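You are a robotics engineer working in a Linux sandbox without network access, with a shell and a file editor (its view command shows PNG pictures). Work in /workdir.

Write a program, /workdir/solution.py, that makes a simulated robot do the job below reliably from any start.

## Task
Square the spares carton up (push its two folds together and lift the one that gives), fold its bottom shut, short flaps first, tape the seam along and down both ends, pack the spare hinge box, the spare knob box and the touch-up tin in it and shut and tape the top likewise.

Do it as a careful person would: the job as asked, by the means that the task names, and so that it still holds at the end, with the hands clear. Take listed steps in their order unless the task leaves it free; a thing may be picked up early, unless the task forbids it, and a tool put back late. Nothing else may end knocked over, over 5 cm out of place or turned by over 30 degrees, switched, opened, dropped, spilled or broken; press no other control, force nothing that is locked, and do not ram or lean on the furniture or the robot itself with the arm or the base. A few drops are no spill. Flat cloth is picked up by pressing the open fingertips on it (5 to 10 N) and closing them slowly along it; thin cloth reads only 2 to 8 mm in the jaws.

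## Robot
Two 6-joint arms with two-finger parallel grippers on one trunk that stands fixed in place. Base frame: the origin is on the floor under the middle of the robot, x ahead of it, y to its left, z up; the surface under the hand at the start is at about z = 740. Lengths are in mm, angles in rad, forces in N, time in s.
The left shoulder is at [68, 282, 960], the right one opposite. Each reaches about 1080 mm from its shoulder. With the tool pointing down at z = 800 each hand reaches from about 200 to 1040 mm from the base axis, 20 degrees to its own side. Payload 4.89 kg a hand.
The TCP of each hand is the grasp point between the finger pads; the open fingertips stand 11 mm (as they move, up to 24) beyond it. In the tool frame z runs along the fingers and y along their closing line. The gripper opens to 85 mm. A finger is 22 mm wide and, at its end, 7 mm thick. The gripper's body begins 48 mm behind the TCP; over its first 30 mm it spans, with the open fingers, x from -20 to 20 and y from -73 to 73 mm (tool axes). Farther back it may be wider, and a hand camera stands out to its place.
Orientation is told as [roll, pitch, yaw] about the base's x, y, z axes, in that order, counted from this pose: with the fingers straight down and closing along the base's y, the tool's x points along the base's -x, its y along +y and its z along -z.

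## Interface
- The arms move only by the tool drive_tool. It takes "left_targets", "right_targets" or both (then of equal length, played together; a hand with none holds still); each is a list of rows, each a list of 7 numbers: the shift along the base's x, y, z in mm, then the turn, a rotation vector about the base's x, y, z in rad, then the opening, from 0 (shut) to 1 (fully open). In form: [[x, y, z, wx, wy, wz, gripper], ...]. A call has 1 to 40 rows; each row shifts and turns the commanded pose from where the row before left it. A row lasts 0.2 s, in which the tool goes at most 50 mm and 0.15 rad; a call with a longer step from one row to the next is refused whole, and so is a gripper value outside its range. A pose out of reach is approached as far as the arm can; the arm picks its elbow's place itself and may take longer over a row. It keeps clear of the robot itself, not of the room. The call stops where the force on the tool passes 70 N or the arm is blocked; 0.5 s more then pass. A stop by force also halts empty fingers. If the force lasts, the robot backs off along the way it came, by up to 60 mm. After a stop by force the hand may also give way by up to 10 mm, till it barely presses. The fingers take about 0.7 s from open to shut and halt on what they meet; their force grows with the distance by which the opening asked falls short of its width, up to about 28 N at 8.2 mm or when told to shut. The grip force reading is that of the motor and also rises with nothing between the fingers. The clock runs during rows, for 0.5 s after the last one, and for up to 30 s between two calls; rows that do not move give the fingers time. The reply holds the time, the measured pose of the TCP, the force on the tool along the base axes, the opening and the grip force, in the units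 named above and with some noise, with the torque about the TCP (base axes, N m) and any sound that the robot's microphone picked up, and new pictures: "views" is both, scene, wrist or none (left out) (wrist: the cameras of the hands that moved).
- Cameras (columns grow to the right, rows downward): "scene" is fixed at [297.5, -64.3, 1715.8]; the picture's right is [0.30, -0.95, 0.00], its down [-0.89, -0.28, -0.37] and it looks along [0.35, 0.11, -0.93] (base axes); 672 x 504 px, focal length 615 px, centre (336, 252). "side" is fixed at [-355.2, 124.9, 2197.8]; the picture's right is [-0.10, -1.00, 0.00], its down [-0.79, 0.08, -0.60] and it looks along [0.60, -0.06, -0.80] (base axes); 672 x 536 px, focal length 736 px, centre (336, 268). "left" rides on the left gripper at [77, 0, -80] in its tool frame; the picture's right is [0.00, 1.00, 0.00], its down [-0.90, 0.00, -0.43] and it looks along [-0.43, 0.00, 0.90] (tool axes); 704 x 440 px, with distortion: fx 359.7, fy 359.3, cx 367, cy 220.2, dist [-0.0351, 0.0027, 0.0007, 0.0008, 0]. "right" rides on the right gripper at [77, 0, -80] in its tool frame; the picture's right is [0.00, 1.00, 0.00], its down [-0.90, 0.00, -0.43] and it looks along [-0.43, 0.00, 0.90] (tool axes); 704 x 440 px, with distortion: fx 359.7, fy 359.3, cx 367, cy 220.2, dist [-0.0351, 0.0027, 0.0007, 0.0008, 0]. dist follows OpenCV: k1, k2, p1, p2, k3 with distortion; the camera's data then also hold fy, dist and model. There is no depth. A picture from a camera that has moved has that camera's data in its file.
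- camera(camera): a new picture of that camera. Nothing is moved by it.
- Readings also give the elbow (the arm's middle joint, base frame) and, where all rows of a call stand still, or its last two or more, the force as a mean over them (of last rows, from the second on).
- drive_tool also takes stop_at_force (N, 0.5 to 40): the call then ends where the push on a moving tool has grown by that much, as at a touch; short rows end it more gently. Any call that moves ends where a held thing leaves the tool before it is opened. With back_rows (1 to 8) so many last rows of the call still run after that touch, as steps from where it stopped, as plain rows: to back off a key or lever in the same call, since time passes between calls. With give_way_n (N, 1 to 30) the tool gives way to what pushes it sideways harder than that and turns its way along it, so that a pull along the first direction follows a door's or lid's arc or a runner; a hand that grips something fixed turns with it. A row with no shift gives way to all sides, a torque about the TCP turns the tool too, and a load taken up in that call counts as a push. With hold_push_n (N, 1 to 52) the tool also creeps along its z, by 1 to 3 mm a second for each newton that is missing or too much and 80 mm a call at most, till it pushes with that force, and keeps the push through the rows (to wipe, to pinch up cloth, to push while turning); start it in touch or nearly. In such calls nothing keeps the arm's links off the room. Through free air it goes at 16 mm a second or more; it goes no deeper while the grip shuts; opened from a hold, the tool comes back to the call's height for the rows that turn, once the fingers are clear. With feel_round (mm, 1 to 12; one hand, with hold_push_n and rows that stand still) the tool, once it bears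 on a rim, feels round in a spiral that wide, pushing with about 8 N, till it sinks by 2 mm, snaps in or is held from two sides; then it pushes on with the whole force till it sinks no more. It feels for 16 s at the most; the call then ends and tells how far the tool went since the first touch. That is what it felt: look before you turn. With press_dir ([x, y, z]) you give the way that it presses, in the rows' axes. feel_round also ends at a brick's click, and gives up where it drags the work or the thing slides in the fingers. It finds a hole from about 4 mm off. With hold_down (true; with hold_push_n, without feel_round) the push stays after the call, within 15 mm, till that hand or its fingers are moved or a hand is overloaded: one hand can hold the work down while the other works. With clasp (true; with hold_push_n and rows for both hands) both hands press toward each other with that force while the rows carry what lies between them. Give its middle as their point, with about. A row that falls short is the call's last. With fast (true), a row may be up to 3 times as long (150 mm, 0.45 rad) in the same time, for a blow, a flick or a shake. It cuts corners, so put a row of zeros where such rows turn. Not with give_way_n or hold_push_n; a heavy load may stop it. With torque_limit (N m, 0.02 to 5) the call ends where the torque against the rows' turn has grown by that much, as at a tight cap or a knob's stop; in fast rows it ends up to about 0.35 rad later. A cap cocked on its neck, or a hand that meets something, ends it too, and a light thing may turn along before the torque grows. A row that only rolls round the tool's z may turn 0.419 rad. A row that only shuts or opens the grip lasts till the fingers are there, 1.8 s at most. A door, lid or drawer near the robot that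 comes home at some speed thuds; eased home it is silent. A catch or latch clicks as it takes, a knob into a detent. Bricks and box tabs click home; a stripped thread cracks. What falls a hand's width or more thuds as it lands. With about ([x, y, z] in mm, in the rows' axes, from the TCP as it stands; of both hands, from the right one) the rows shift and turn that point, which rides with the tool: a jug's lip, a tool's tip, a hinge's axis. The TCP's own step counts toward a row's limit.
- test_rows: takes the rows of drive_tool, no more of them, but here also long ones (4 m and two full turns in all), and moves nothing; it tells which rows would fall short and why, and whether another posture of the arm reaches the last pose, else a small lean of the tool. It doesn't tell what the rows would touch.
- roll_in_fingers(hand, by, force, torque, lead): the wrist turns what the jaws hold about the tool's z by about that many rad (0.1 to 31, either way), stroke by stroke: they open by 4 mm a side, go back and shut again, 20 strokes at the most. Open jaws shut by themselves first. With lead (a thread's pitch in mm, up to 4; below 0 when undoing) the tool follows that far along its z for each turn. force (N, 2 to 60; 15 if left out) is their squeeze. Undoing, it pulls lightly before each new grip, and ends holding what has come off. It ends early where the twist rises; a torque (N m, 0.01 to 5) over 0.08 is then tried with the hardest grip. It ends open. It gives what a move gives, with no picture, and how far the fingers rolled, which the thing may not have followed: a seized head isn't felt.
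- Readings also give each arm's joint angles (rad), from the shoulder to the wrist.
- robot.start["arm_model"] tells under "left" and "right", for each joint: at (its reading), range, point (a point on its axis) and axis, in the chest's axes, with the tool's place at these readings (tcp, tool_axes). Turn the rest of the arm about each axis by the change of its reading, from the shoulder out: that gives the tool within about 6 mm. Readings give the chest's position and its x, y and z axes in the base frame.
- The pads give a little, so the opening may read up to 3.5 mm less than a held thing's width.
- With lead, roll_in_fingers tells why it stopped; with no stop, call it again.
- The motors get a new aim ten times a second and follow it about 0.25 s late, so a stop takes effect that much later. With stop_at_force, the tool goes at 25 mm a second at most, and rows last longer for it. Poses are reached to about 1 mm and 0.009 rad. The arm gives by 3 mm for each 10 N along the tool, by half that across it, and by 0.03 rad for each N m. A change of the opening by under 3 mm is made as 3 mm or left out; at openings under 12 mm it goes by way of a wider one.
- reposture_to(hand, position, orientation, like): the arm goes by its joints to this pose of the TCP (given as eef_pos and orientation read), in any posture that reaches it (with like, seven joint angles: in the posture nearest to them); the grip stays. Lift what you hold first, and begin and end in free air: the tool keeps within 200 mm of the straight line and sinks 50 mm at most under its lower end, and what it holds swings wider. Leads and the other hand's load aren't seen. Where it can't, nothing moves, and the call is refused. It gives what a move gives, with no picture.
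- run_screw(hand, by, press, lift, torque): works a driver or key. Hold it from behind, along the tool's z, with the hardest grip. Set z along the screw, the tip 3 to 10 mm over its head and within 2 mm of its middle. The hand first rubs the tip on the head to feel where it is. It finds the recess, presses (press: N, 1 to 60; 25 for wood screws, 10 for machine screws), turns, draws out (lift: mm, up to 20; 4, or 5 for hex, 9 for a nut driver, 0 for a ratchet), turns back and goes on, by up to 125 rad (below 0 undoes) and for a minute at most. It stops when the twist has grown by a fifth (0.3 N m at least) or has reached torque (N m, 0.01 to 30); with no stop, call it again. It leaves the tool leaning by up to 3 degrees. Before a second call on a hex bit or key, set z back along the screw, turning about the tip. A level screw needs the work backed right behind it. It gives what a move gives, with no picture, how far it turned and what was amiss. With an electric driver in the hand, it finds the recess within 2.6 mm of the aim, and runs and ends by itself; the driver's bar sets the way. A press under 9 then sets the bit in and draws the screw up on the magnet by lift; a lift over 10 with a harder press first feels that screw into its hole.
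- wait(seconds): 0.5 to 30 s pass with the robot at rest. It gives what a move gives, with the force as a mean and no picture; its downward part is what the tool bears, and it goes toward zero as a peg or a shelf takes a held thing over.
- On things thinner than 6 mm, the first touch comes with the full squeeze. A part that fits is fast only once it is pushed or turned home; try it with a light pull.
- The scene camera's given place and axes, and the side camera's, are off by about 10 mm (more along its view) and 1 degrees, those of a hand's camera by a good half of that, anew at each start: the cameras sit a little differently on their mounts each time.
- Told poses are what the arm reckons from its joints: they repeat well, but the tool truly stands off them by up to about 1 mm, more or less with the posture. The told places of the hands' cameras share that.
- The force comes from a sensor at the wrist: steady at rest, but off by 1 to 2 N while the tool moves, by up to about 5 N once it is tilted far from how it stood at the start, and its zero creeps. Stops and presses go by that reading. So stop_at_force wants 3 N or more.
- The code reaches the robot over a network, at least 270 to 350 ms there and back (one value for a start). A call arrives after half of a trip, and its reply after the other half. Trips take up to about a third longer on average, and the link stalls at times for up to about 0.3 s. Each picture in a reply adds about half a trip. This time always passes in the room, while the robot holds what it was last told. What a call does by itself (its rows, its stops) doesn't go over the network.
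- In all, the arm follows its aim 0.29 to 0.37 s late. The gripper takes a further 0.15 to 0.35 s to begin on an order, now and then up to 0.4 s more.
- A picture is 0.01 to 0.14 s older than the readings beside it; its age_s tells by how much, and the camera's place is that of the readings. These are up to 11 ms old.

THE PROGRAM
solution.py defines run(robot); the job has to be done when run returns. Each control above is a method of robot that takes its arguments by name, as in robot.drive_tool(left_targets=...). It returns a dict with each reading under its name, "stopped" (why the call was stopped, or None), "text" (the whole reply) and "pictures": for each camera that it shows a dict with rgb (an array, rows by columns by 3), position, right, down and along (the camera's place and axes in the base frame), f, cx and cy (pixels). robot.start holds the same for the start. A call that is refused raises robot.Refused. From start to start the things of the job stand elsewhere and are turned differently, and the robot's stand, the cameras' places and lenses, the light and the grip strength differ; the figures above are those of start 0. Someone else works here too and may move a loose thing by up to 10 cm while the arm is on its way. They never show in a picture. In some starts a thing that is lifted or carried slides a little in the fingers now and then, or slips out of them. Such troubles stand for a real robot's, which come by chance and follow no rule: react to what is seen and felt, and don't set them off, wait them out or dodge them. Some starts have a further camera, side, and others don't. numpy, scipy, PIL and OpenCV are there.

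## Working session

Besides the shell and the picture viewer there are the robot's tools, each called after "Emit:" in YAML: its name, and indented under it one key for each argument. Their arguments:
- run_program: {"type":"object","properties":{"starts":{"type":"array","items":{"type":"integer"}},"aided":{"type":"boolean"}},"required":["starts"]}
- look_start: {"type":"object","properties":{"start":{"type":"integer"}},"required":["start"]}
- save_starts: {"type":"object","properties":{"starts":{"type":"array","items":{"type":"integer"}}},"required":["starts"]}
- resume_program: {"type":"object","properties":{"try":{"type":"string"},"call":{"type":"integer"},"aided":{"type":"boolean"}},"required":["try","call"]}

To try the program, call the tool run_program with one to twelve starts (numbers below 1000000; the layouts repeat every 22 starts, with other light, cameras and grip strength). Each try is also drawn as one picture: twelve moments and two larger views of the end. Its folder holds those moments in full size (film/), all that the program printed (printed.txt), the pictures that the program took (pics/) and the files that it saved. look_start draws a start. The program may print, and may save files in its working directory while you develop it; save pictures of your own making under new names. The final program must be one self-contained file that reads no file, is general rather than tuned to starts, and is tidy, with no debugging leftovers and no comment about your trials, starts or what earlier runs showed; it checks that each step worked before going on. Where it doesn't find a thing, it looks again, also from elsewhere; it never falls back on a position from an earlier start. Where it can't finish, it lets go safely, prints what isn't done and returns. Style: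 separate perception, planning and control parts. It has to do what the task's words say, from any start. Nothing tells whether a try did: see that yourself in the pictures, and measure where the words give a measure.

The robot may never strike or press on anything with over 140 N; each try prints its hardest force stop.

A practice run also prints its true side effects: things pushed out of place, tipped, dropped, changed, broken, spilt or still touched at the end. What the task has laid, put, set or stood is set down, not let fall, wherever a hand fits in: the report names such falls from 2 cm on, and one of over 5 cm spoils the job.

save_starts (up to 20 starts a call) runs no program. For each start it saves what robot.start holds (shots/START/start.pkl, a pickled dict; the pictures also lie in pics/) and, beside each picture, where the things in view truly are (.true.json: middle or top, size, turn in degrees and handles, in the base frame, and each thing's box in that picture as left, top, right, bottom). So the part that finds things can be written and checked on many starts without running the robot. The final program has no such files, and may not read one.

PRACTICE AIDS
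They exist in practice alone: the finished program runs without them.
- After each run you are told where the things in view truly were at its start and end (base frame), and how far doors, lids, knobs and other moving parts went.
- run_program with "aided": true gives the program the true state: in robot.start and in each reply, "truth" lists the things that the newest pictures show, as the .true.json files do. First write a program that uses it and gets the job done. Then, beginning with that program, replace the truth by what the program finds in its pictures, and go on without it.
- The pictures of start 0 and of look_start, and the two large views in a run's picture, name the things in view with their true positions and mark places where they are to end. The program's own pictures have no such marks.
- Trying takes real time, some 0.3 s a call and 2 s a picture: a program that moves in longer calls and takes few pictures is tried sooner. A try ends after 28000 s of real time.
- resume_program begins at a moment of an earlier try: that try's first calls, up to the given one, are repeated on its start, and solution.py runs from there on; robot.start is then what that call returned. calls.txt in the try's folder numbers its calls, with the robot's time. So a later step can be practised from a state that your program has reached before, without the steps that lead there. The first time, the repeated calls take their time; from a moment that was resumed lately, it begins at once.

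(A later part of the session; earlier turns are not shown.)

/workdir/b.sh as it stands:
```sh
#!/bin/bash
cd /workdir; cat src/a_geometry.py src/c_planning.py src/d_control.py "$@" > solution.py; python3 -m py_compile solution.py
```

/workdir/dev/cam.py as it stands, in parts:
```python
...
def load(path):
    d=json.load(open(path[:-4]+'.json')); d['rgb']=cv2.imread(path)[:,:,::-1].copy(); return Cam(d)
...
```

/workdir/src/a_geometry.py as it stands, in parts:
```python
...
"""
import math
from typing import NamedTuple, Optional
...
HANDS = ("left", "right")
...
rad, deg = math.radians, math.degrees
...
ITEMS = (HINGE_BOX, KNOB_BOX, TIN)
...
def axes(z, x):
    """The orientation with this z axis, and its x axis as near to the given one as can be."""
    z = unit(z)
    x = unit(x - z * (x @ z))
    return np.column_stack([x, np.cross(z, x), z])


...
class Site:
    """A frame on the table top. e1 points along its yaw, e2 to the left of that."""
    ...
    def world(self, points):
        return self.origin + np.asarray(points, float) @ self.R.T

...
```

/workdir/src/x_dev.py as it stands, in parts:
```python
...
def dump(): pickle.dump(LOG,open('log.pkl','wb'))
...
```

Emit:
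run_program:
  starts: [3,4,5,8,9,10,12,18]
  aided: true

```text
start 3: the program ran to its end; ended at 110 s after 42 calls; force stops 0; side effects: none; picture: runs/038_start3/film.png
truly, at the start (base frame, mm): spares carton middle [670.0, -300.0, 742.0], turned -45.0 degrees; spare hinge box middle [544.0, 25.0, 760.0], turned 167.0 degrees; spares carton inside top [639.0, -332.0, 828.0], turned -45.0 degrees; spare knob box middle [535.0, -149.0, 760.0], turned 44.0 degrees; touch-up tin middle [621.0, 141.0, 761.0], turned -90.0 degrees; spares carton left bottom flap middle [582.0, -339.0, 749.0], turned to 0.0 degrees (shut 90.0, open 0.0); spares carton front bottom flap middle [604.0, -367.0, 742.0], turned to 0.0 degrees (shut 90.0, open 0.0); spares carton left wall middle [645.0, -275.0, 749.0], turned to 2.0 degrees (shut 90.0, open 0.0); spares carton back bottom flap middle [724.0, -487.0, 752.0], turned to 0.0 degrees (shut 90.0, open 0.0); spares carton left top flap middle [709.0, -212.0, 749.0], turned to 0.0 degrees (shut 90.0, open 0.0); spares carton front top flap middle [737.0, -234.0, 742.0], turned to 0.0 degrees (shut 90.0, open 0.0); spares carton back wall middle [790.0, -421.0, 752.0], turned to 178.0 degrees (shut 90.0, open 0.0); carton leaflet middle [882.0, -36.0, 873.0], turned -41.0 degrees; spares carton back top flap middle [857.0, -354.0, 752.0], turned to 0.0 degrees (shut 90.0, open 0.0)
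truly, at the end (base frame, mm): spares carton middle [670.0, -300.0, 742.0], turned -45.0 degrees; spare hinge box middle [544.0, 25.0, 760.0], turned 167.0 degrees; spares carton inside top [639.0, -332.0, 828.0], turned -45.0 degrees; spare knob box middle [535.0, -149.0, 760.0], turned 44.0 degrees; touch-up tin middle [621.0, 141.0, 761.0], turned -90.0 degrees; carton leaflet middle [882.0, -36.0, 873.0], turned -41.0 degrees; spares carton left top flap middle [709.0, -212.0, 749.0], turned to 0.0 degrees (shut 90.0, open 0.0); spares carton front top flap middle [737.0, -234.0, 742.0], turned to 0.0 degrees (shut 90.0, open 0.0); spares carton left wall middle [645.0, -275.0, 749.0], turned to 2.0 degrees (shut 90.0, open 0.0)
truly, parts that move: spares carton left bottom flap turns from 90 (shut) to 0 (open) degrees: 0 at the start, 0 to 0 on the way, 0 at the end; spares carton front bottom flap turns from 90 (shut) to 0 (open) degrees: 0 at the start, 0 to 0 on the way, 0 at the end; spares carton left wall turns from 90 (shut) to 0 (open) degrees: 2 at the start, 2 to 2 on the way, 2 at the end; spares carton back bottom flap turns from 90 (shut) to 0 (open) degrees: 0 at the start, 0 to 0 on the way, 0 at the end; spares carton left top flap turns from 90 (shut) to 0 (open) degrees: 0 at the start, 0 to 0 on the way, 0 at the end; spares carton front top flap turns from 90 (shut) to 0 (open) degrees: 0 at the start, 0 to 0 on the way, 0 at the end; spares carton back wall turns from 90 (shut) to 0 (open) degrees: 178 at the start, 178 to 178 on the way, 178 at the end; spares carton back top flap turns from 90 (shut) to 0 (open) degrees: 0 at the start, 0 to 0 on the way, 0 at the end

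start 4: the program ran to its end; ended at 99 s after 42 calls; force stops 0; side effects: none; picture: runs/038_start4/film.png
truly, at the start (base frame, mm): spares carton middle [696.0, -202.0, 742.0], turned -45.0 degrees; spare hinge box middle [491.0, -148.0, 760.0], turned 142.0 degrees; spares carton inside top [665.0, -233.0, 828.0], turned -45.0 degrees; spare knob box middle [450.0, 24.0, 760.0], turned 103.0 degrees; touch-up tin middle [611.0, -47.0, 761.0], turned -93.0 degrees; spares carton back bottom flap middle [750.0, -388.0, 752.0], turned to 0.0 degrees (shut 90.0, open 0.0); spares carton front bottom flap middle [630.0, -268.0, 742.0], turned to 0.0 degrees (shut 90.0, open 0.0); spares carton left bottom flap middle [608.0, -240.0, 749.0], turned to 0.0 degrees (shut 90.0, open 0.0); spares carton back wall middle [817.0, -322.0, 752.0], turned to 178.0 degrees (shut 90.0, open 0.0); spares carton left top flap middle [735.0, -113.0, 749.0], turned to 0.0 degrees (shut 90.0, open 0.0); spares carton left wall middle [672.0, -177.0, 749.0], turned to 2.0 degrees (shut 90.0, open 0.0); spares carton front top flap middle [763.0, -135.0, 742.0], turned to 0.0 degrees (shut 90.0, open 0.0); spares carton back top flap middle [883.0, -255.0, 752.0], turned to 0.0 degrees (shut 90.0, open 0.0); carton leaflet middle [961.0, -57.0, 873.0], turned -45.0 degrees
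truly, at the end (base frame, mm): spares carton middle [696.0, -202.0, 742.0], turned -45.0 degrees; spare hinge box middle [491.0, -148.0, 760.0], turned 142.0 degrees; spares carton inside top [665.0, -233.0, 828.0], turned -45.0 degrees; spare knob box middle [450.0, 24.0, 760.0], turned 103.0 degrees; touch-up tin middle [611.0, -47.0, 761.0], turned -93.0 degrees; spares carton left top flap middle [735.0, -113.0, 749.0], turned to 0.0 degrees (shut 90.0, open 0.0); spares carton left wall middle [672.0, -177.0, 749.0], turned to 2.0 degrees (shut 90.0, open 0.0); spares carton front top flap middle [763.0, -135.0, 742.0], turned to 0.0 degrees (shut 90.0, open 0.0); spares carton left bottom flap middle [608.0, -240.0, 749.0], turned to 0.0 degrees (shut 90.0, open 0.0); spares carton front bottom flap middle [630.0, -268.0, 742.0], turned to 0.0 degrees (shut 90.0, open 0.0); carton leaflet middle [961.0, -57.0, 873.0], turned -45.0 degrees; spares carton back top flap middle [883.0, -255.0, 752.0], turned to 0.0 degrees (shut 90.0, open 0.0); spares carton back wall middle [817.0, -322.0, 752.0], turned to 178.0 degrees (shut 90.0, open 0.0); spares carton back bottom flap middle [750.0, -388.0, 752.0], turned to 0.0 degrees (shut 90.0, open 0.0)
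truly, parts that move: spares carton back bottom flap turns from 90 (shut) to 0 (open) degrees: 0 at the start, 0 to 0 on the way, 0 at the end; spares carton front bottom flap turns from 90 (shut) to 0 (open) degrees: 0 at the start, 0 to 0 on the way, 0 at the end; spares carton left bottom flap turns from 90 (shut) to 0 (open) degrees: 0 at the start, 0 to 0 on the way, 0 at the end; spares carton back wall turns from 90 (shut) to 0 (open) degrees: 178 at the start, 178 to 178 on the way, 178 at the end; spares carton left top flap turns from 90 (shut) to 0 (open) degrees: 0 at the start, 0 to 0 on the way, 0 at the end; spares carton left wall turns from 90 (shut) to 0 (open) degrees: 2 at the start, 2 to 2 on the way, 2 at the end; spares carton front top flap turns from 90 (shut) to 0 (open) degrees: 0 at the start, 0 to 0 on the way, 0 at the end; spares carton back top flap turns from 90 (shut) to 0 (open) degrees: 0 at the start, 0 to 0 on the way, 0 at the end

start 5: the program ran to its end; ended at 105 s after 42 calls; force stops 0; side effects: none; picture: runs/038_start5/film.png
truly, at the start (base frame, mm): spares carton middle [705.0, -119.0, 742.0], turned -41.0 degrees; spare hinge box middle [477.0, -70.0, 760.0], turned 45.0 degrees; spares carton inside top [676.0, -152.0, 828.0], turned -41.0 degrees; spare knob box middle [566.0, 0.0, 760.0], turned -49.0 degrees; touch-up tin middle [616.0, 100.0, 761.0], turned -163.0 degrees; spares carton left bottom flap middle [620.0, -164.0, 749.0], turned to 0.0 degrees (shut 90.0, open 0.0); spares carton front bottom flap middle [644.0, -190.0, 742.0], turned to 0.0 degrees (shut 90.0, open 0.0); spares carton back bottom flap middle [772.0, -301.0, 752.0], turned to 0.0 degrees (shut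 90.0, open 0.0); spares carton left wall middle [678.0, -96.0, 749.0], turned to 2.0 degrees (shut 90.0, open 0.0); spares carton right bottom flap middle [801.0, -321.0, 745.0], turned to -0.0 degrees (shut 90.0, open 0.0); spares carton back wall middle [834.0, -230.0, 752.0], turned to 178.0 degrees (shut 90.0, open 0.0); spares carton left top flap middle [737.0, -28.0, 749.0], turned to 0.0 degrees (shut 90.0, open 0.0); spares carton front top flap middle [766.0, -48.0, 742.0], turned to 0.0 degrees (shut 90.0, open 0.0); spares carton back top flap middle [895.0, -159.0, 752.0], turned to 0.0 degrees (shut 90.0, open 0.0)
truly, at the end (base frame, mm): spares carton middle [705.0, -119.0, 742.0], turned -41.0 degrees; spare hinge box middle [477.0, -70.0, 760.0], turned 45.0 degrees; spares carton inside top [676.0, -152.0, 828.0], turned -41.0 degrees; spare knob box middle [566.0, 0.0, 760.0], turned -49.0 degrees; touch-up tin middle [616.0, 100.0, 761.0], turned -163.0 degrees; spares carton left top flap middle [737.0, -28.0, 749.0], turned to 0.0 degrees (shut 90.0, open 0.0); spares carton left wall middle [678.0, -96.0, 749.0], turned to 2.0 degrees (shut 90.0, open 0.0); spares carton front top flap middle [766.0, -48.0, 742.0], turned to 0.0 degrees (shut 90.0, open 0.0); spares carton left bottom flap middle [620.0, -164.0, 749.0], turned to 0.0 degrees (shut 90.0, open 0.0); spares carton front bottom flap middle [644.0, -190.0, 742.0], turned to 0.0 degrees (shut 90.0, open 0.0); spares carton back top flap middle [895.0, -159.0, 752.0], turned to 0.0 degrees (shut 90.0, open 0.0); carton leaflet middle [996.0, -22.0, 873.0], turned -45.0 degrees; spares carton back wall middle [834.0, -230.0, 752.0], turned to 178.0 degrees (shut 90.0, open 0.0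); spares carton back bottom flap middle [772.0, -301.0, 752.0], turned to 0.0 degrees (shut 90.0, open 0.0)
truly, parts that move: spares carton left bottom flap turns from 90 (shut) to 0 (open) degrees: 0 at the start, 0 to 0 on the way, 0 at the end; spares carton front bottom flap turns from 90 (shut) to 0 (open) degrees: 0 at the start, 0 to 0 on the way, 0 at the end; spares carton back bottom flap turns from 90 (shut) to 0 (open) degrees: 0 at the start, 0 to 0 on the way, 0 at the end; spares carton left wall turns from 90 (shut) to 0 (open) degrees: 2 at the start, 2 to 2 on the way, 2 at the end; spares carton right bottom flap turns from 90 (shut) to 0 (open) degrees: -0 at the start, -0 to -0 on the way, -0 at the end; spares carton back wall turns from 90 (shut) to 0 (open) degrees: 178 at the start, 178 to 178 on the way, 178 at the end; spares carton left top flap turns from 90 (shut) to 0 (open) degrees: 0 at the start, 0 to 0 on the way, 0 at the end; spares carton front top flap turns from 90 (shut) to 0 (open) degrees: 0 at the start, 0 to 0 on the way, 0 at the end

start 8: the program ran to its end; ended at 108 s after 42 calls; force stops 0; side effects: none; picture: runs/038_start8/film.png
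truly, at the start (base frame, mm): spares carton middle [732.0, -95.0, 742.0], turned -45.0 degrees; spare hinge box middle [530.0, 52.0, 760.0], turned -56.0 degrees; spares carton inside top [700.0, -127.0, 828.0], turned -45.0 degrees; spare knob box middle [651.0, 81.0, 760.0], turned -147.0 degrees; touch-up tin middle [402.0, 2.0, 761.0], turned -128.0 degrees; spares carton back bottom flap middle [786.0, -282.0, 752.0], turned to 0.0 degrees (shut 90.0, open 0.0); spares carton right bottom flap middle [813.0, -304.0, 745.0], turned to -0.0 degrees (shut 90.0, open 0.0); spares carton front bottom flap middle [666.0, -162.0, 742.0], turned to 0.0 degrees (shut 90.0, open 0.0); spares carton left wall middle [707.0, -71.0, 749.0], turned to 2.0 degrees (shut 90.0, open 0.0); spares carton left bottom flap middle [643.0, -134.0, 749.0], turned to 0.0 degrees (shut 90.0, open 0.0); spares carton left top flap middle [771.0, -7.0, 749.0], turned to 0.0 degrees (shut 90.0, open 0.0); spares carton back wall middle [852.0, -216.0, 752.0], turned to 178.0 degrees (shut 90.0, open 0.0); spares carton front top flap middle [798.0, -29.0, 742.0], turned to 0.0 degrees (shut 90.0, open 0.0)
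truly, at the end (base frame, mm): spares carton middle [732.0, -95.0, 742.0], turned -45.0 degrees; spare hinge box middle [530.0, 52.0, 760.0], turned -56.0 degrees; spares carton inside top [700.0, -127.0, 828.0], turned -45.0 degrees; spare knob box middle [651.0, 81.0, 760.0], turned -147.0 degrees; touch-up tin middle [402.0, 2.0, 761.0], turned -128.0 degrees; spares carton left bottom flap middle [643.0, -134.0, 749.0], turned to 0.0 degrees (shut 90.0, open 0.0); spares carton front bottom flap middle [666.0, -162.0, 742.0], turned to 0.0 degrees (shut 90.0, open 0.0); spares carton left wall middle [707.0, -71.0, 749.0], turned to 2.0 degrees (shut 90.0, open 0.0); spares carton left top flap middle [771.0, -7.0, 749.0], turned to 0.0 degrees (shut 90.0, open 0.0); spares carton front top flap middle [798.0, -29.0, 742.0], turned to 0.0 degrees (shut 90.0, open 0.0)
truly, parts that move: spares carton back bottom flap turns from 90 (shut) to 0 (open) degrees: 0 at the start, 0 to 0 on the way, 0 at the end; spares carton right bottom flap turns from 90 (shut) to 0 (open) degrees: -0 at the start, -0 to -0 on the way, -0 at the end; spares carton front bottom flap turns from 90 (shut) to 0 (open) degrees: 0 at the start, 0 to 0 on the way, 0 at the end; spares carton left wall turns from 90 (shut) to 0 (open) degrees: 2 at the start, 2 to 2 on the way, 2 at the end; spares carton left bottom flap turns from 90 (shut) to 0 (open) degrees: 0 at the start, 0 to 0 on the way, 0 at the end; spares carton left top flap turns from 90 (shut) to 0 (open) degrees: 0 at the start, 0 to 0 on the way, 0 at the end; spares carton back wall turns from 90 (shut) to 0 (open) degrees: 178 at the start, 178 to 178 on the way, 178 at the end; spares carton front top flap turns from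 90 (shut) to 0 (open) degrees: 0 at the start, 0 to 0 on the way, 0 at the end

start 9: the program ran to its end; ended at 107 s after 42 calls; force stops 0; side effects: none; picture: runs/038_start9/film.png
truly, at the start (base frame, mm): spares carton middle [716.0, -197.0, 742.0], turned -33.0 degrees; spare hinge box middle [441.0, -56.0, 760.0], turned -58.0 degrees; spares carton inside top [692.0, -234.0, 828.0], turned -33.0 degrees; spare knob box middle [584.0, 102.0, 760.0], turned -138.0 degrees; touch-up tin middle [586.0, -25.0, 761.0], turned 19.0 degrees; spares carton back bottom flap middle [807.0, -369.0, 752.0], turned to 0.0 degrees (shut 90.0, open 0.0); spares carton front bottom flap middle [665.0, -276.0, 742.0], turned to 0.0 degrees (shut 90.0, open 0.0); spares carton left bottom flap middle [638.0, -253.0, 749.0], turned to 0.0 degrees (shut 90.0, open 0.0); spares carton back wall middle [858.0, -290.0, 752.0], turned to 178.0 degrees (shut 90.0, open 0.0); spares carton left wall middle [687.0, -178.0, 749.0], turned to 2.0 degrees (shut 90.0, open 0.0); spares carton left top flap middle [736.0, -103.0, 749.0], turned to 0.0 degrees (shut 90.0, open 0.0); spares carton back top flap middle [910.0, -212.0, 752.0], turned to 0.0 degrees (shut 90.0, open 0.0); spares carton front top flap middle [768.0, -119.0, 742.0], turned to 0.0 degrees (shut 90.0, open 0.0)
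truly, at the end (base frame, mm): spares carton middle [716.0, -197.0, 742.0], turned -33.0 degrees; spare hinge box middle [441.0, -56.0, 760.0], turned -58.0 degrees; spares carton inside top [692.0, -234.0, 828.0], turned -33.0 degrees; spare knob box middle [584.0, 102.0, 760.0], turned -138.0 degrees; touch-up tin middle [586.0, -25.0, 761.0], turned 19.0 degrees; spares carton left top flap middle [736.0, -103.0, 749.0], turned to 0.0 degrees (shut 90.0, open 0.0); spares carton left wall middle [687.0, -178.0, 749.0], turned to 2.0 degrees (shut 90.0, open 0.0); spares carton front top flap middle [768.0, -119.0, 742.0], turned to 0.0 degrees (shut 90.0, open 0.0); spares carton left bottom flap middle [638.0, -253.0, 749.0], turned to 0.0 degrees (shut 90.0, open 0.0); spares carton front bottom flap middle [665.0, -276.0, 742.0], turned to 0.0 degrees (shut 90.0, open 0.0); spares carton back top flap middle [910.0, -212.0, 752.0], turned to 0.0 degrees (shut 90.0, open 0.0); spares carton back wall middle [858.0, -290.0, 752.0], turned to 178.0 degrees (shut 90.0, open 0.0); spares carton back bottom flap middle [807.0, -369.0, 752.0], turned to 0.0 degrees (shut 90.0, open 0.0)
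truly, parts that move: spares carton back bottom flap turns from 90 (shut) to 0 (open) degrees: 0 at the start, 0 to 0 on the way, 0 at the end; spares carton front bottom flap turns from 90 (shut) to 0 (open) degrees: 0 at the start, 0 to 0 on the way, 0 at the end; spares carton left bottom flap turns from 90 (shut) to 0 (open) degrees: 0 at the start, 0 to 0 on the way, 0 at the end; spares carton back wall turns from 90 (shut) to 0 (open) degrees: 178 at the start, 178 to 178 on the way, 178 at the end; spares carton left wall turns from 90 (shut) to 0 (open) degrees: 2 at the start, 2 to 2 on the way, 2 at the end; spares carton left top flap turns from 90 (shut) to 0 (open) degrees: 0 at the start, 0 to 0 on the way, 0 at the end; spares carton back top flap turns from 90 (shut) to 0 (open) degrees: 0 at the start, 0 to 0 on the way, 0 at the end; spares carton front top flap turns from 90 (shut) to 0 (open) degrees: 0 at the start, 0 to 0 on the way, 0 at the end

start 10: the program ran to its end; ended at 109 s after 43 calls; force stops 0; side effects: none; picture: runs/038_start10/film.png
truly, at the start (base frame, mm): spares carton middle [739.0, -117.0, 742.0], turned -64.0 degrees; spare hinge box middle [398.0, -10.0, 760.0], turned -178.0 degrees; spares carton inside top [699.0, -137.0, 828.0], turned -64.0 degrees; spare knob box middle [488.0, -85.0, 760.0], turned -174.0 degrees; touch-up tin middle [607.0, 209.0, 761.0], turned -160.0 degrees; spares carton back bottom flap middle [728.0, -311.0, 752.0], turned to 0.0 degrees (shut 90.0, open 0.0); spares carton back wall middle [813.0, -270.0, 752.0], turned to 178.0 degrees (shut 90.0, open 0.0); spares carton front bottom flap middle [655.0, -158.0, 742.0], turned to 0.0 degrees (shut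 90.0, open 0.0); spares carton left bottom flap middle [643.0, -125.0, 749.0], turned to 0.0 degrees (shut 90.0, open 0.0); spares carton left wall middle [724.0, -86.0, 749.0], turned to 2.0 degrees (shut 90.0, open 0.0); carton leaflet middle [951.0, 38.0, 873.0], turned -52.0 degrees; spares carton left top flap middle [805.0, -47.0, 749.0], turned to 0.0 degrees (shut 90.0, open 0.0); spares carton back top flap middle [897.0, -230.0, 752.0], turned to 0.0 degrees (shut 90.0, open 0.0)
truly, at the end (base frame, mm): spares carton middle [739.0, -117.0, 742.0], turned -64.0 degrees; spare hinge box middle [398.0, -10.0, 760.0], turned -178.0 degrees; spares carton inside top [699.0, -137.0, 828.0], turned -64.0 degrees; spare knob box middle [488.0, -85.0, 760.0], turned -174.0 degrees; touch-up tin middle [607.0, 209.0, 761.0], turned -160.0 degrees; spares carton left wall middle [724.0, -86.0, 749.0], turned to 2.0 degrees (shut 90.0, open 0.0); spares carton left top flap middle [805.0, -47.0, 749.0], turned to 0.0 degrees (shut 90.0, open 0.0); spares carton left bottom flap middle [643.0, -125.0, 749.0], turned to 0.0 degrees (shut 90.0, open 0.0); spares carton front top flap middle [824.0, -77.0, 742.0], turned to 0.0 degrees (shut 90.0, open 0.0); carton leaflet middle [951.0, 38.0, 873.0], turned -52.0 degrees; spares carton front bottom flap middle [655.0, -158.0, 742.0], turned to 0.0 degrees (shut 90.0, open 0.0)
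truly, parts that move: spares carton back bottom flap turns from 90 (shut) to 0 (open) degrees: 0 at the start, 0 to 0 on the way, 0 at the end; spares carton back wall turns from 90 (shut) to 0 (open) degrees: 178 at the start, 178 to 178 on the way, 178 at the end; spares carton front bottom flap turns from 90 (shut) to 0 (open) degrees: 0 at the start, 0 to 0 on the way, 0 at the end; spares carton left bottom flap turns from 90 (shut) to 0 (open) degrees: 0 at the start, 0 to 0 on the way, 0 at the end; spares carton left wall turns from 90 (shut) to 0 (open) degrees: 2 at the start, 2 to 2 on the way, 2 at the end; spares carton left top flap turns from 90 (shut) to 0 (open) degrees: 0 at the start, 0 to 0 on the way, 0 at the end; spares carton back top flap turns from 90 (shut) to 0 (open) degrees: 0 at the start, 0 to 0 on the way, 0 at the end; spares carton front top flap turns from 90 (shut) to 0 (open) degrees: 0 at the start, 0 to 0 on the way, 0 at the end

start 12: the program ran to its end; ended at 102 s after 39 calls; force stops 0; side effects: none; picture: runs/038_start12/film.png
truly, at the start (base frame, mm): spares carton middle [755.0, -87.0, 742.0], turned -56.0 degrees; spare hinge box middle [656.0, 209.0, 760.0], turned 153.0 degrees; spares carton inside top [718.0, -113.0, 828.0], turned -56.0 degrees; spare knob box middle [605.0, 52.0, 760.0], turned 60.0 degrees; touch-up tin middle [750.0, 133.0, 761.0], turned -92.0 degrees; spares carton left bottom flap middle [661.0, -109.0, 749.0], turned to 0.0 degrees (shut 90.0, open 0.0); spares carton front bottom flap middle [677.0, -140.0, 742.0], turned to 0.0 degrees (shut 90.0, open 0.0); spares carton left wall middle [735.0, -58.0, 749.0], turned to 2.0 degrees (shut 90.0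, open 0.0); spares carton back bottom flap middle [773.0, -281.0, 752.0], turned to 0.0 degrees (shut 90.0, open 0.0); spares carton right bottom flap middle [796.0, -308.0, 745.0], turned to -0.0 degrees (shut 90.0, open 0.0); spares carton back wall middle [851.0, -228.0, 752.0], turned to 178.0 degrees (shut 90.0, open 0.0); spares carton left top flap middle [810.0, -8.0, 749.0], turned to 0.0 degrees (shut 90.0, open 0.0)
truly, at the end (base frame, mm): spares carton middle [755.0, -87.0, 742.0], turned -56.0 degrees; spare hinge box middle [656.0, 209.0, 760.0], turned 153.0 degrees; spares carton inside top [718.0, -113.0, 828.0], turned -56.0 degrees; spare knob box middle [605.0, 52.0, 760.0], turned 60.0 degrees; touch-up tin middle [750.0, 133.0, 761.0], turned -92.0 degrees; spares carton left top flap middle [810.0, -8.0, 749.0], turned to 0.0 degrees (shut 90.0, open 0.0); spares carton front top flap middle [833.0, -35.0, 742.0], turned to 0.0 degrees (shut 90.0, open 0.0); spares carton left wall middle [735.0, -58.0, 749.0], turned to 2.0 degrees (shut 90.0, open 0.0); spares carton left bottom flap middle [661.0, -109.0, 749.0], turned to 0.0 degrees (shut 90.0, open 0.0); spares carton front bottom flap middle [677.0, -140.0, 742.0], turned to 0.0 degrees (shut 90.0, open 0.0); carton leaflet middle [1045.0, 43.0, 873.0], turned -48.0 degrees; spares carton back top flap middle [928.0, -175.0, 752.0], turned to 0.0 degrees (shut 90.0, open 0.0); spares carton back wall middle [851.0, -228.0, 752.0], turned to 178.0 degrees (shut 90.0, open 0.0); spares carton right top flap middle [945.0, -207.0, 745.0], turned to -0.0 degrees (shut 90.0, open 0.0); spares carton right wall middle [870.0, -257.0, 745.0], turned to 2.0 degrees (shut 90.0, open 0.0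); spares carton back bottom flap middle [773.0, -281.0, 752.0], turned to 0.0 degrees (shut 90.0, open 0.0)
truly, parts that move: spares carton left bottom flap turns from 90 (shut) to 0 (open) degrees: 0 at the start, 0 to 0 on the way, 0 at the end; spares carton front bottom flap turns from 90 (shut) to 0 (open) degrees: 0 at the start, 0 to 0 on the way, 0 at the end; spares carton left wall turns from 90 (shut) to 0 (open) degrees: 2 at the start, 2 to 2 on the way, 2 at the end; spares carton back bottom flap turns from 90 (shut) to 0 (open) degrees: 0 at the start, 0 to 0 on the way, 0 at the end; spares carton right bottom flap turns from 90 (shut) to 0 (open) degrees: -0 at the start, -0 to -0 on the way, -0 at the end; spares carton back wall turns from 90 (shut) to 0 (open) degrees: 178 at the start, 178 to 178 on the way, 178 at the end; spares carton left top flap turns from 90 (shut) to 0 (open) degrees: 0 at the start, 0 to 0 on the way, 0 at the end; spares carton right top flap turns from 90 (shut) to 0 (open) degrees: -0 at the start, -0 to -0 on the way, -0 at the end

start 18: the program ran to its end; ended at 100 s after 42 calls; force stops 0; side effects: none; picture: runs/038_start18/film.png
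truly, at the start (base frame, mm): spares carton middle [679.0, -196.0, 742.0], turned -38.0 degrees; spare hinge box middle [687.0, 110.0, 760.0], turned -47.0 degrees; spares carton inside top [652.0, -231.0, 828.0], turned -38.0 degrees; spare knob box middle [541.0, 41.0, 760.0], turned -96.0 degrees; touch-up tin middle [466.0, -71.0, 761.0], turned 45.0 degrees; spares carton left bottom flap middle [596.0, -245.0, 749.0], turned to 0.0 degrees (shut 90.0, open 0.0); spares carton front bottom flap middle [621.0, -270.0, 742.0], turned to 0.0 degrees (shut 90.0, open 0.0); spares carton back bottom flap middle [755.0, -374.0, 752.0], turned to 0.0 degrees (shut 90.0, open 0.0); spares carton left wall middle [651.0, -174.0, 749.0], turned to 2.0 degrees (shut 90.0, open 0.0); spares carton right bottom flap middle [785.0, -393.0, 745.0], turned to -0.0 degrees (shut 90.0, open 0.0); spares carton back wall middle [813.0, -300.0, 752.0], turned to 178.0 degrees (shut 90.0, open 0.0); spares carton left top flap middle [707.0, -103.0, 749.0], turned to 0.0 degrees (shut 90.0, open 0.0)
truly, at the end (base frame, mm): spares carton middle [679.0, -196.0, 742.0], turned -38.0 degrees; spare hinge box middle [687.0, 110.0, 760.0], turned -47.0 degrees; spares carton inside top [652.0, -231.0, 828.0], turned -38.0 degrees; spare knob box middle [541.0, 41.0, 760.0], turned -96.0 degrees; touch-up tin middle [466.0, -71.0, 761.0], turned 45.0 degrees; spares carton left wall middle [651.0, -174.0, 749.0], turned to 2.0 degrees (shut 90.0, open 0.0); spares carton left bottom flap middle [596.0, -245.0, 749.0], turned to 0.0 degrees (shut 90.0, open 0.0); spares carton left top flap middle [707.0, -103.0, 749.0], turned to 0.0 degrees (shut 90.0, open 0.0); spares carton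 front bottom flap middle [621.0, -270.0, 742.0], turned to 0.0 degrees (shut 90.0, open 0.0); spares carton front top flap middle [737.0, -122.0, 742.0], turned to 0.0 degrees (shut 90.0, open 0.0); spares carton back wall middle [813.0, -300.0, 752.0], turned to 178.0 degrees (shut 90.0, open 0.0); spares carton back bottom flap middle [755.0, -374.0, 752.0], turned to 0.0 degrees (shut 90.0, open 0.0); spares carton back top flap middle [871.0, -226.0, 752.0], turned to 0.0 degrees (shut 90.0, open 0.0)
truly, parts that move: spares carton left bottom flap turns from 90 (shut) to 0 (open) degrees: 0 at the start, 0 to 0 on the way, 0 at the end; spares carton front bottom flap turns from 90 (shut) to 0 (open) degrees: 0 at the start, 0 to 0 on the way, 0 at the end; spares carton back bottom flap turns from 90 (shut) to 0 (open) degrees: 0 at the start, 0 to 0 on the way, 0 at the end; spares carton left wall turns from 90 (shut) to 0 (open) degrees: 2 at the start, 2 to 2 on the way, 2 at the end; spares carton right bottom flap turns from 90 (shut) to 0 (open) degrees: -0 at the start, -0 to -0 on the way, -0 at the end; spares carton back wall turns from 90 (shut) to 0 (open) degrees: 178 at the start, 178 to 178 on the way, 178 at the end; spares carton left top flap turns from 90 (shut) to 0 (open) degrees: 0 at the start, 0 to 0 on the way, 0 at the end; spares carton back top flap turns from 90 (shut) to 0 (open) degrees: 0 at the start, 0 to 0 on the way, 0 at the end
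```

```bash
cd /workdir; cat > dev/logs.py <<'EOF'
import pickle,glob,cv2,numpy as np
def loadlog(p):
    L=pickle.load(open(p,'rb'))
    for e in L: e['pic']['rgb']=cv2.imdecode(e['pic']['png'],1)[:,:,::-1].copy()
    return L
def sheet(ims,cols,scale,out,labels=None):
    ims=[cv2.resize(i,None,fx=scale,fy=scale,interpolation=cv2.INTER_AREA if scale<1 else cv2.INTER_LINEAR) for i in ims]; h=max(i.shape[0] for i in ims); w=max(i.shape[1] for i in ims)
    S=np.zeros((h*((len(ims)+cols-1)//cols),w*cols,3),np.uint8)
    for k,i in enumerate(ims):
        if i.ndim==2: i=np.dstack([i]*3)
        y,x=k//cols*h,k%cols*w; S[y:y+i.shape[0],x:x+i.shape[1]]=i[:,:,::-1]
        if labels: cv2.putText(S,str(labels[k]),(x+3,y+14),0,.45,(0,255,255),1)
    cv2.imwrite(out,S)
EOF
cat > /tmp/m.py <<'EOF'
exec(open('/workdir/dev/logs.py').read())
L=loadlog('runs/038_start9/log.pkl'); print({k:(v if k not in('rgb','png') else 0) for k,v in L[3]['pic'].items()}); print(L[0]['pic'].keys())
L=[e for e in L if e['cam']!='side']
sheet([e['pic']['rgb'] for e in L],4,.56,'v/a.png',[e['cam']+' '+e['tag'] for e in L])
EOF
python3 /tmp/m.py; cat runs/038_start*/printed.txt
```

```text
{'position': array([ 848.4, -439.1, 1061.1]), 'right': array([-0.939 , -0.1155, -0.3237]), 'down': array([-0.3438,  0.316 ,  0.8843]), 'along': array([ 1.000e-04,  9.417e-01, -3.365e-01]), 'f': 359.7, 'cx': 367.0, 'cy': 220.2, 'fy': 359.3, 'dist': array([-0.0351,  0.0027,  0.0007,  0.0008,  0.    ]), 'model': 'radial', 'age_s': 0.107, 'png': 0, 'rgb': 0}
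dict_keys(['position', 'right', 'down', 'along', 'f', 'cx', 'cy', 'age_s', 'png', 'rgb'])
```

View /workdir/v/a.png

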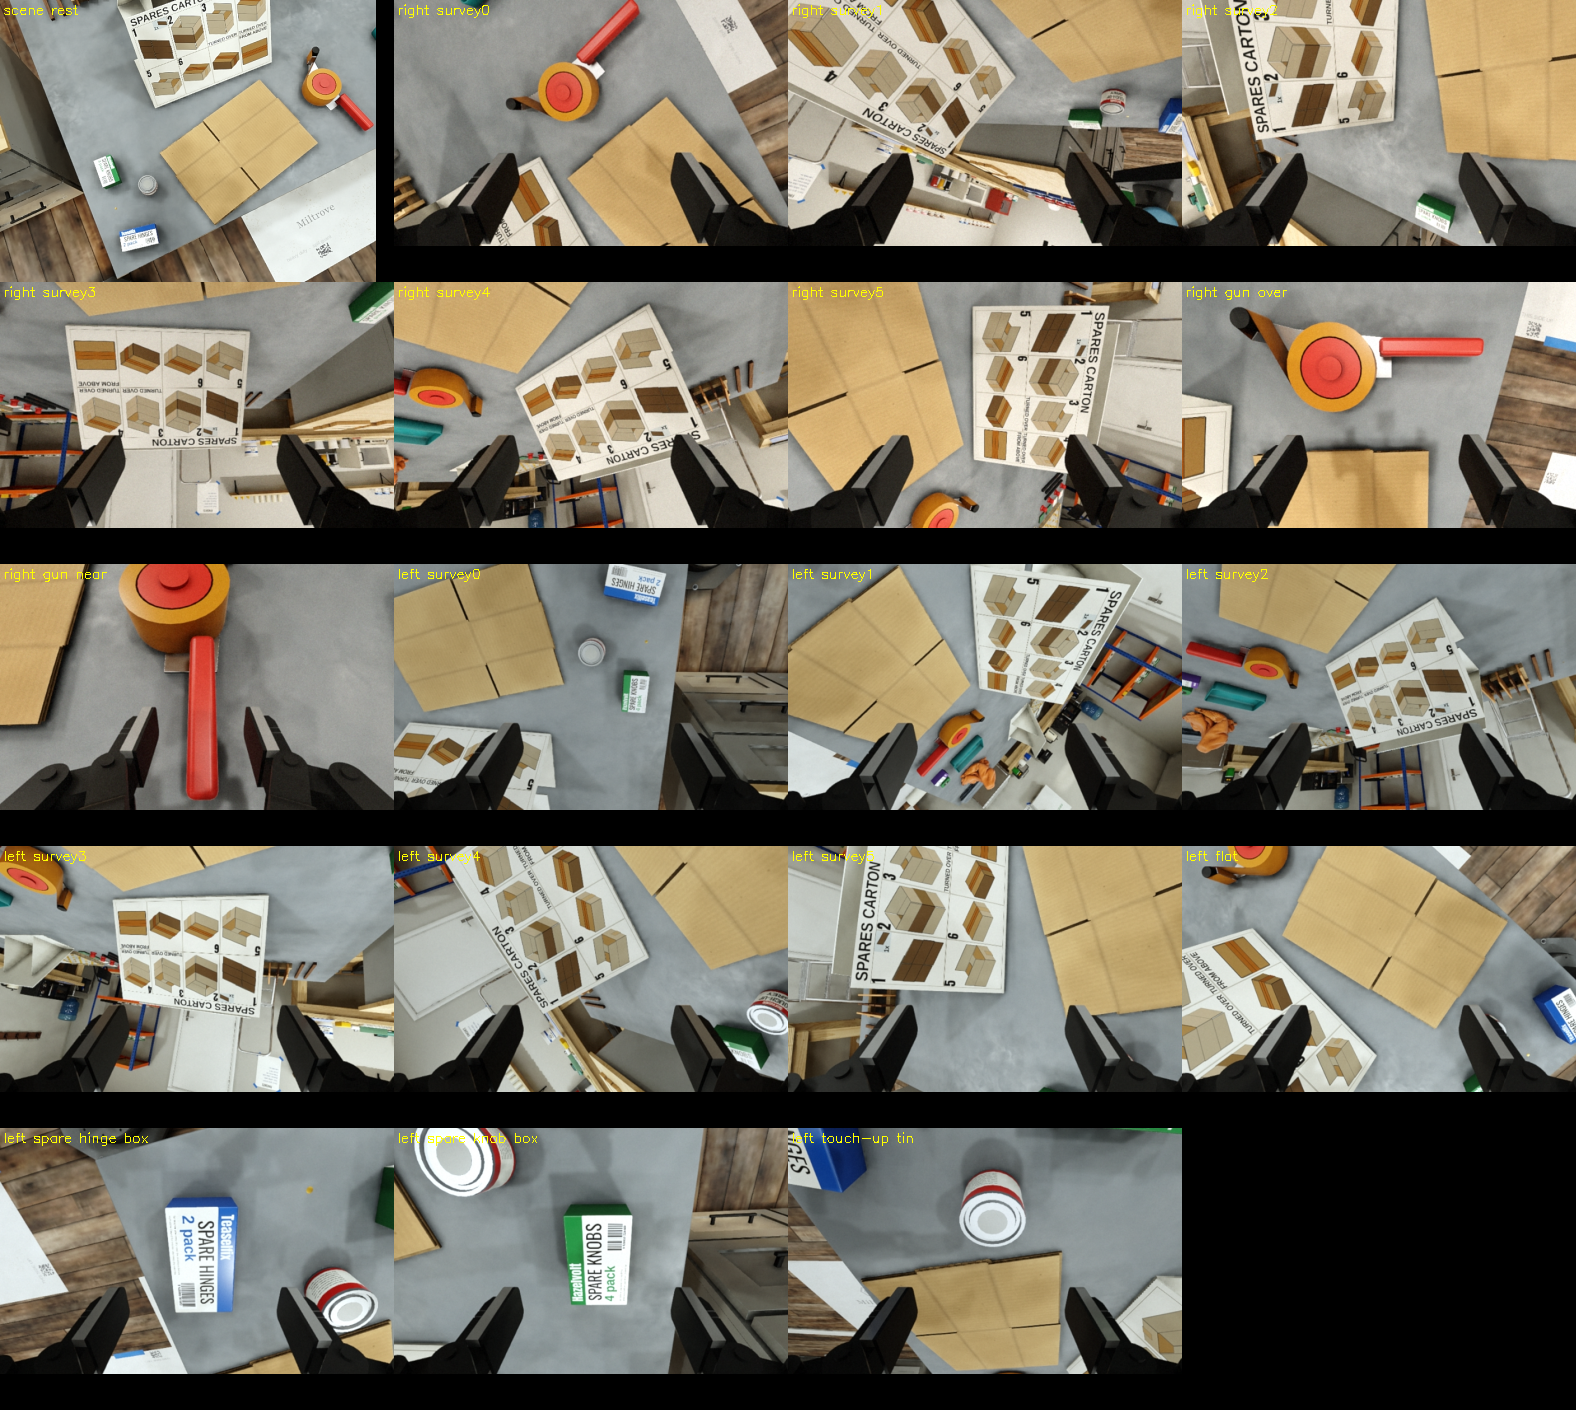

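```bash
cd /workdir && cat > src/b_perception.py <<'EOF'
# ======================================================================================
# Perception: cameras
# ======================================================================================

class View:
    """A picture, and the camera's place as told and then corrected by its mounting error."""

    def __init__(self, camera, picture, error=np.zeros(6)):
        self.camera, self.picture = camera, picture
        self.rgb = np.asarray(picture["rgb"])
        told = Rotation.from_matrix(np.column_stack([picture["right"], picture["down"], picture["along"]])).as_matrix()
        self.position = np.array(picture["position"], float) + told @ error[:3]
        self.R = told @ Rotation.from_rotvec(error[3:]).as_matrix()
        self.K = np.array([[picture["f"], 0, picture["cx"]], [0, picture.get("fy", picture["f"]), picture["cy"]], [0, 0, 1]])
        self.dist = np.array(picture.get("dist", np.zeros(5)), float)

    def directions(self, pixels):
        """Where these pixels look, in the camera's own axes."""
        flat = cv2.undistortPoints(np.asarray(pixels, float).reshape(-1, 1, 2), self.K, self.dist).reshape(-1, 2)
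        rays = np.column_stack([flat, np.ones(len(flat))])
        return rays / np.linalg.norm(rays, axis=1, keepdims=True)

    def sample(self, image, points):
        """The image's values at a table of points in the room; NaN outside it and where the fingers are."""
        local = (points - self.position).astype(np.float32) @ self.R.astype(np.float32)
        depth = np.maximum(local[..., 2], 1.0)
        x, y = np.clip(local[..., 0] / depth, -2, 2), np.clip(local[..., 1] / depth, -2, 2)
        (k1, k2, p1, p2, k3), r2 = self.dist.astype(np.float32), x * x + y * y
        stretch = 1 + r2 * (k1 + r2 * (k2 + r2 * k3))
        u = self.K[0, 0] * (x * stretch + 2 * p1 * x * y + p2 * (r2 + 2 * x * x)) + self.K[0, 2]
        v = self.K[1, 1] * (y * stretch + 2 * p2 * x * y + p1 * (r2 + 2 * y * y)) + self.K[1, 2]
        if self.camera in HANDS:
            u[(y > 0.08) & (np.abs(x) > 0.29)] = -9
        return cv2.remap(image, u.astype(np.float32), v.astype(np.float32), cv2.INTER_LINEAR,
                         borderValue=(math.nan,) * 4)


def matched_rays(views):
    """Pairs of rays that see the same spot: (index of a view, its rays, index of another, its rays)."""
    sift, matcher, spots = cv2.SIFT_create(1500), cv2.BFMatcher(), []
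    for view in views:
        points, looks = sift.detectAndCompute(cv2.cvtColor(view.rgb, cv2.COLOR_RGB2GRAY), None)
        spots.append((view.directions([point.pt for point in points]), looks) if len(points) > 1 else None)
    for i, j in itertools.combinations([k for k, found in enumerate(spots) if found], 2):
        good = [best for best, second in matcher.knnMatch(spots[i][1], spots[j][1], k=2)
                if best.distance < 0.8 * second.distance]
        a, b = spots[i][0][[m.queryIdx for m in good]], spots[j][0][[m.trainIdx for m in good]]
        miss, distance = ray_miss(views[i], a, views[j], b)
        keep = (np.abs(miss) < 0.06) & (distance > 180)
        if keep.sum() >= 8:
            yield i, a[keep], j, b[keep]


def ray_miss(view_a, a, view_b, b):
    """By what angle pairs of rays miss each other, and how far from the nearer camera they come closest."""
    a, b, base = a @ view_a.R.T, b @ view_b.R.T, view_b.position - view_a.position
    normal = np.cross(a, b)
    area = (normal * normal).sum(axis=1) + 1e-9
    distances = [(np.cross(base, ray) * normal).sum(axis=1) / area for ray in (b, a)]
    return normal @ base / np.sqrt(area) / np.hypot(*distances), np.minimum(*distances)


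def mounting_errors(views):
    """How each hand's camera sits off its told place: the correction under which its rays meet."""
    pairs, scale = list(matched_rays(views)), np.tile([5.0, 5.0, 5.0, 0.01, 0.01, 0.01], 2)

    def misses(values):
        errors = dict(zip(HANDS, (values * scale).reshape(2, 6)))
        fixed = [View(view.camera, view.picture, errors[view.camera]) for view in views]
        return np.concatenate([ray_miss(fixed[i], a, fixed[j], b)[0] / 0.001 for i, a, j, b in pairs] + [values * 0.5])

    values = np.zeros(12)
    for tolerance in (8.0, 3.0, 1.0):
        values = least_squares(misses, values, loss="cauchy", f_scale=tolerance).x
    print("pairs", len(pairs), "good", (np.abs(misses(values)) < 2).sum(), len(misses(values)), np.median(np.abs(misses(values))))
    return dict(zip(HANDS, (values * scale).reshape(2, 6)))


EOF
sed -i 's/^import math$/import itertools\nimport math/' src/a_geometry.py
sed -i 's/src\/a_geometry.py src/src\/a_geometry.py src\/b_perception.py src/' b.sh
cat > dev/ld.py <<'EOF'
import numpy as np
for f in 'a_geometry b_perception c_planning d_control x_dev'.split(): exec(compile(open(f'/workdir/src/{f}.py').read(),f,'exec'))
np.set_printoptions(precision=2,suppress=True,linewidth=200)
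exec(open('/workdir/dev/logs.py').read())
def ortho(view,site,z,w,h,res):
    i,j=np.meshgrid(np.arange(w)-w/2+.5,np.arange(h)-h/2+.5); P=site.world(np.dstack([i*res,-j*res,np.full(i.shape,z)]))
    return np.nan_to_num(view.sample(view.rgb.astype(np.float32),P)).astype(np.uint8)
def truth_of(L):
    T={}
    for e in L:
        for t in e['truth']: T[t['name']]=t
    return T
def tsite(t): return Site(t['centre'],rad(t['yaw']))
EOF
cat > /tmp/m.py <<'EOF'
exec(open('/workdir/dev/ld.py').read()); import time
ims=[];cal={}
for p in sorted(glob.glob('runs/038_*/log.pkl')):
    L=loadlog(p); T=truth_of(L); t=time.time()
    E=mounting_errors([View(e['cam'],e['pic']) for e in L if 'survey' in e['tag']]); cal[p]=E
    print(p,'%.1fs'%(time.time()-t),*[(E[h][:3],np.degrees(E[h][3:])) for h in HANDS])
    for item in ITEMS:
        e=[e for e in L if e['tag']==item.name][0]; im=ortho(View('left',e['pic'],E['left']),tsite(T[item.name]),item.height,260,160,.5)
        if item.is_round: cv2.circle(im,(130,80),52,(255,0,255),1)
        else: cv2.rectangle(im,(int(130-item.length),int(80-item.width)),(int(129+item.length),int(79+item.width)),(255,0,255),1)
        ims.append(im)
pickle.dump(cal,open('/tmp/cal.pkl','wb'))
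sheet(ims,6,1,'v/a.png')
EOF
python3 /tmp/m.py
```

```text
pairs 58 good 7272 9168 0.737252101960052
runs/038_start10/log.pkl 5.3s (array([-0.79, -1.35, -5.03]), array([-0.16,  0.39, -0.57])) (array([ 1.75, -7.64,  0.26]), array([-0.09, -0.09, -0.43]))
pairs 61 good 6249 7623 0.5588826389116105
runs/038_start12/log.pkl 4.5s (array([ 0.48,  0.36, -0.55]), array([0.38, 0.11, 0.65])) (array([-0.05,  1.87, 13.36]), array([-0.42, -0.13,  0.38]))
pairs 62 good 7141 9330 0.9110083742861944
runs/038_start18/log.pkl 4.8s (array([-5.39,  2.7 , -5.82]), array([0.09, 0.68, 0.06])) (array([ 7.57, -2.27, -1.04]), array([ 0.09, -0.1 ,  0.07]))
pairs 58 good 5623 7888 1.0577470633139512
runs/038_start3/log.pkl 3.7s (array([-1.29,  6.92, -3.76]), array([ 0.08,  0.3 , -0.01])) (array([-1.22,  1.47,  6.41]), array([ 0.28,  0.44, -0.22]))
pairs 66 good 8191 10130 0.6608384604038181
runs/038_start4/log.pkl 4.2s (array([-4.18,  4.8 ,  9.79]), array([ 0.35,  0.33, -0.01])) (array([  0.19,   1.46, -10.13]), array([-0.2 ,  0.28, -0.83]))
pairs 57 good 6255 7617 0.6211128164724186
runs/038_start5/log.pkl 2.9s (array([-1.14, -0.64, 16.28]), array([-0.16, -0.1 ,  0.17])) (array([-3.73,  0.21,  7.92]), array([-0.67,  0.12, -0.57]))
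pairs 59 good 5690 6945 0.6378931021831363
runs/038_start8/log.pkl 3.4s (array([-6.02, -1.91, -5.96]), array([ 0.04,  0.37, -0.03])) (array([-1.14, -1.8 , -2.4 ]), array([ 0.61, -0.28, -0.32]))
pairs 66 good 7229 9045 0.6364268186369586
runs/038_start9/log.pkl 4.0s (array([2.4 , 3.43, 2.26]), array([-0.09, -0.36,  0.03])) (array([2.54, 6.52, 5.81]), array([-0.11,  0.23,  0.24]))
```

View /workdir/v/a.png

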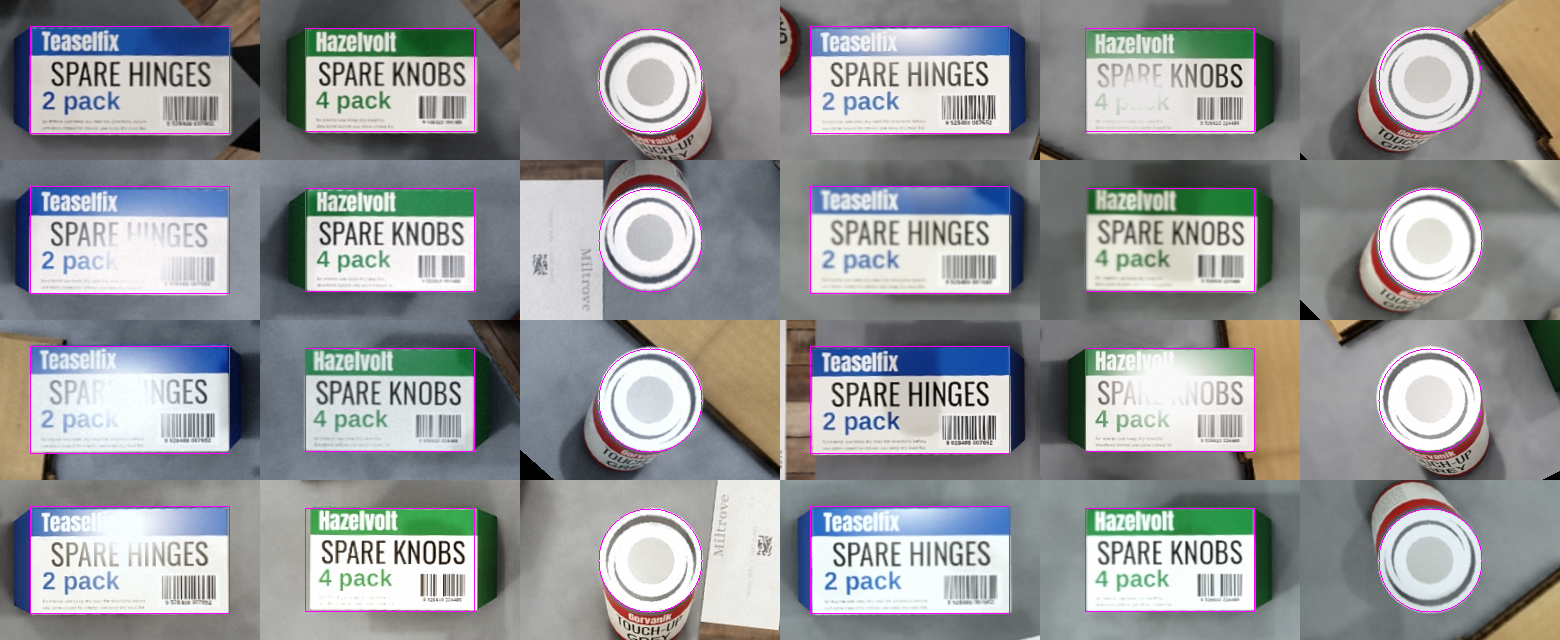

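```bash
cd /workdir; cat > /tmp/m.py <<'EOF'
exec(open('/workdir/dev/ld.py').read()); cal=pickle.load(open('/tmp/cal.pkl','rb'))
ims=[]
def grid(im,res,step):
    h,w=im.shape[:2]
    for k in range(-400,401,step):
        x=int(w/2+k/res); y=int(h/2-k/res)
        cv2.line(im,(x,0),(x,h),(0,255,255),1); cv2.line(im,(0,y),(w,y),(0,255,255),1)
    return im
for n in (9,4):
    p=f'runs/038_start{n}/log.pkl'; L=loadlog(p); T=truth_of(L); E=cal[p]; print(T['red tape gun'])
    for tag,z in (('gun over',58),('gun near',58),('gun over',44),('gun near',44)):
        e=[e for e in L if e['tag']==tag][0]; im=ortho(View('right',e['pic'],E['right']),tsite(T['red tape gun']),z,760,280,.45)
        ims.append(cv2.addWeighted(im,.7,grid(im.copy(),.45,20),.3,0))
sheet(ims,2,1,'v/a.png')
EOF
python3 /tmp/m.py
```

```text
{'name': 'red tape gun', 'centre': [1047.0, -468.0, 769.0], 'size': [307.0, 125.0, 58.0], 'yaw': 55.0, 'tilt': 0, 'foot_top_z': [740.0, 798.0], 'handles': [[1007.0, -555.0, 769.0]]}
{'name': 'red tape gun', 'centre': [1011.0, -503.0, 769.0], 'size': [307.0, 125.0, 58.0], 'yaw': 55.0, 'tilt': 0, 'foot_top_z': [740.0, 798.0], 'handles': [[972.0, -590.0, 769.0]]}
```

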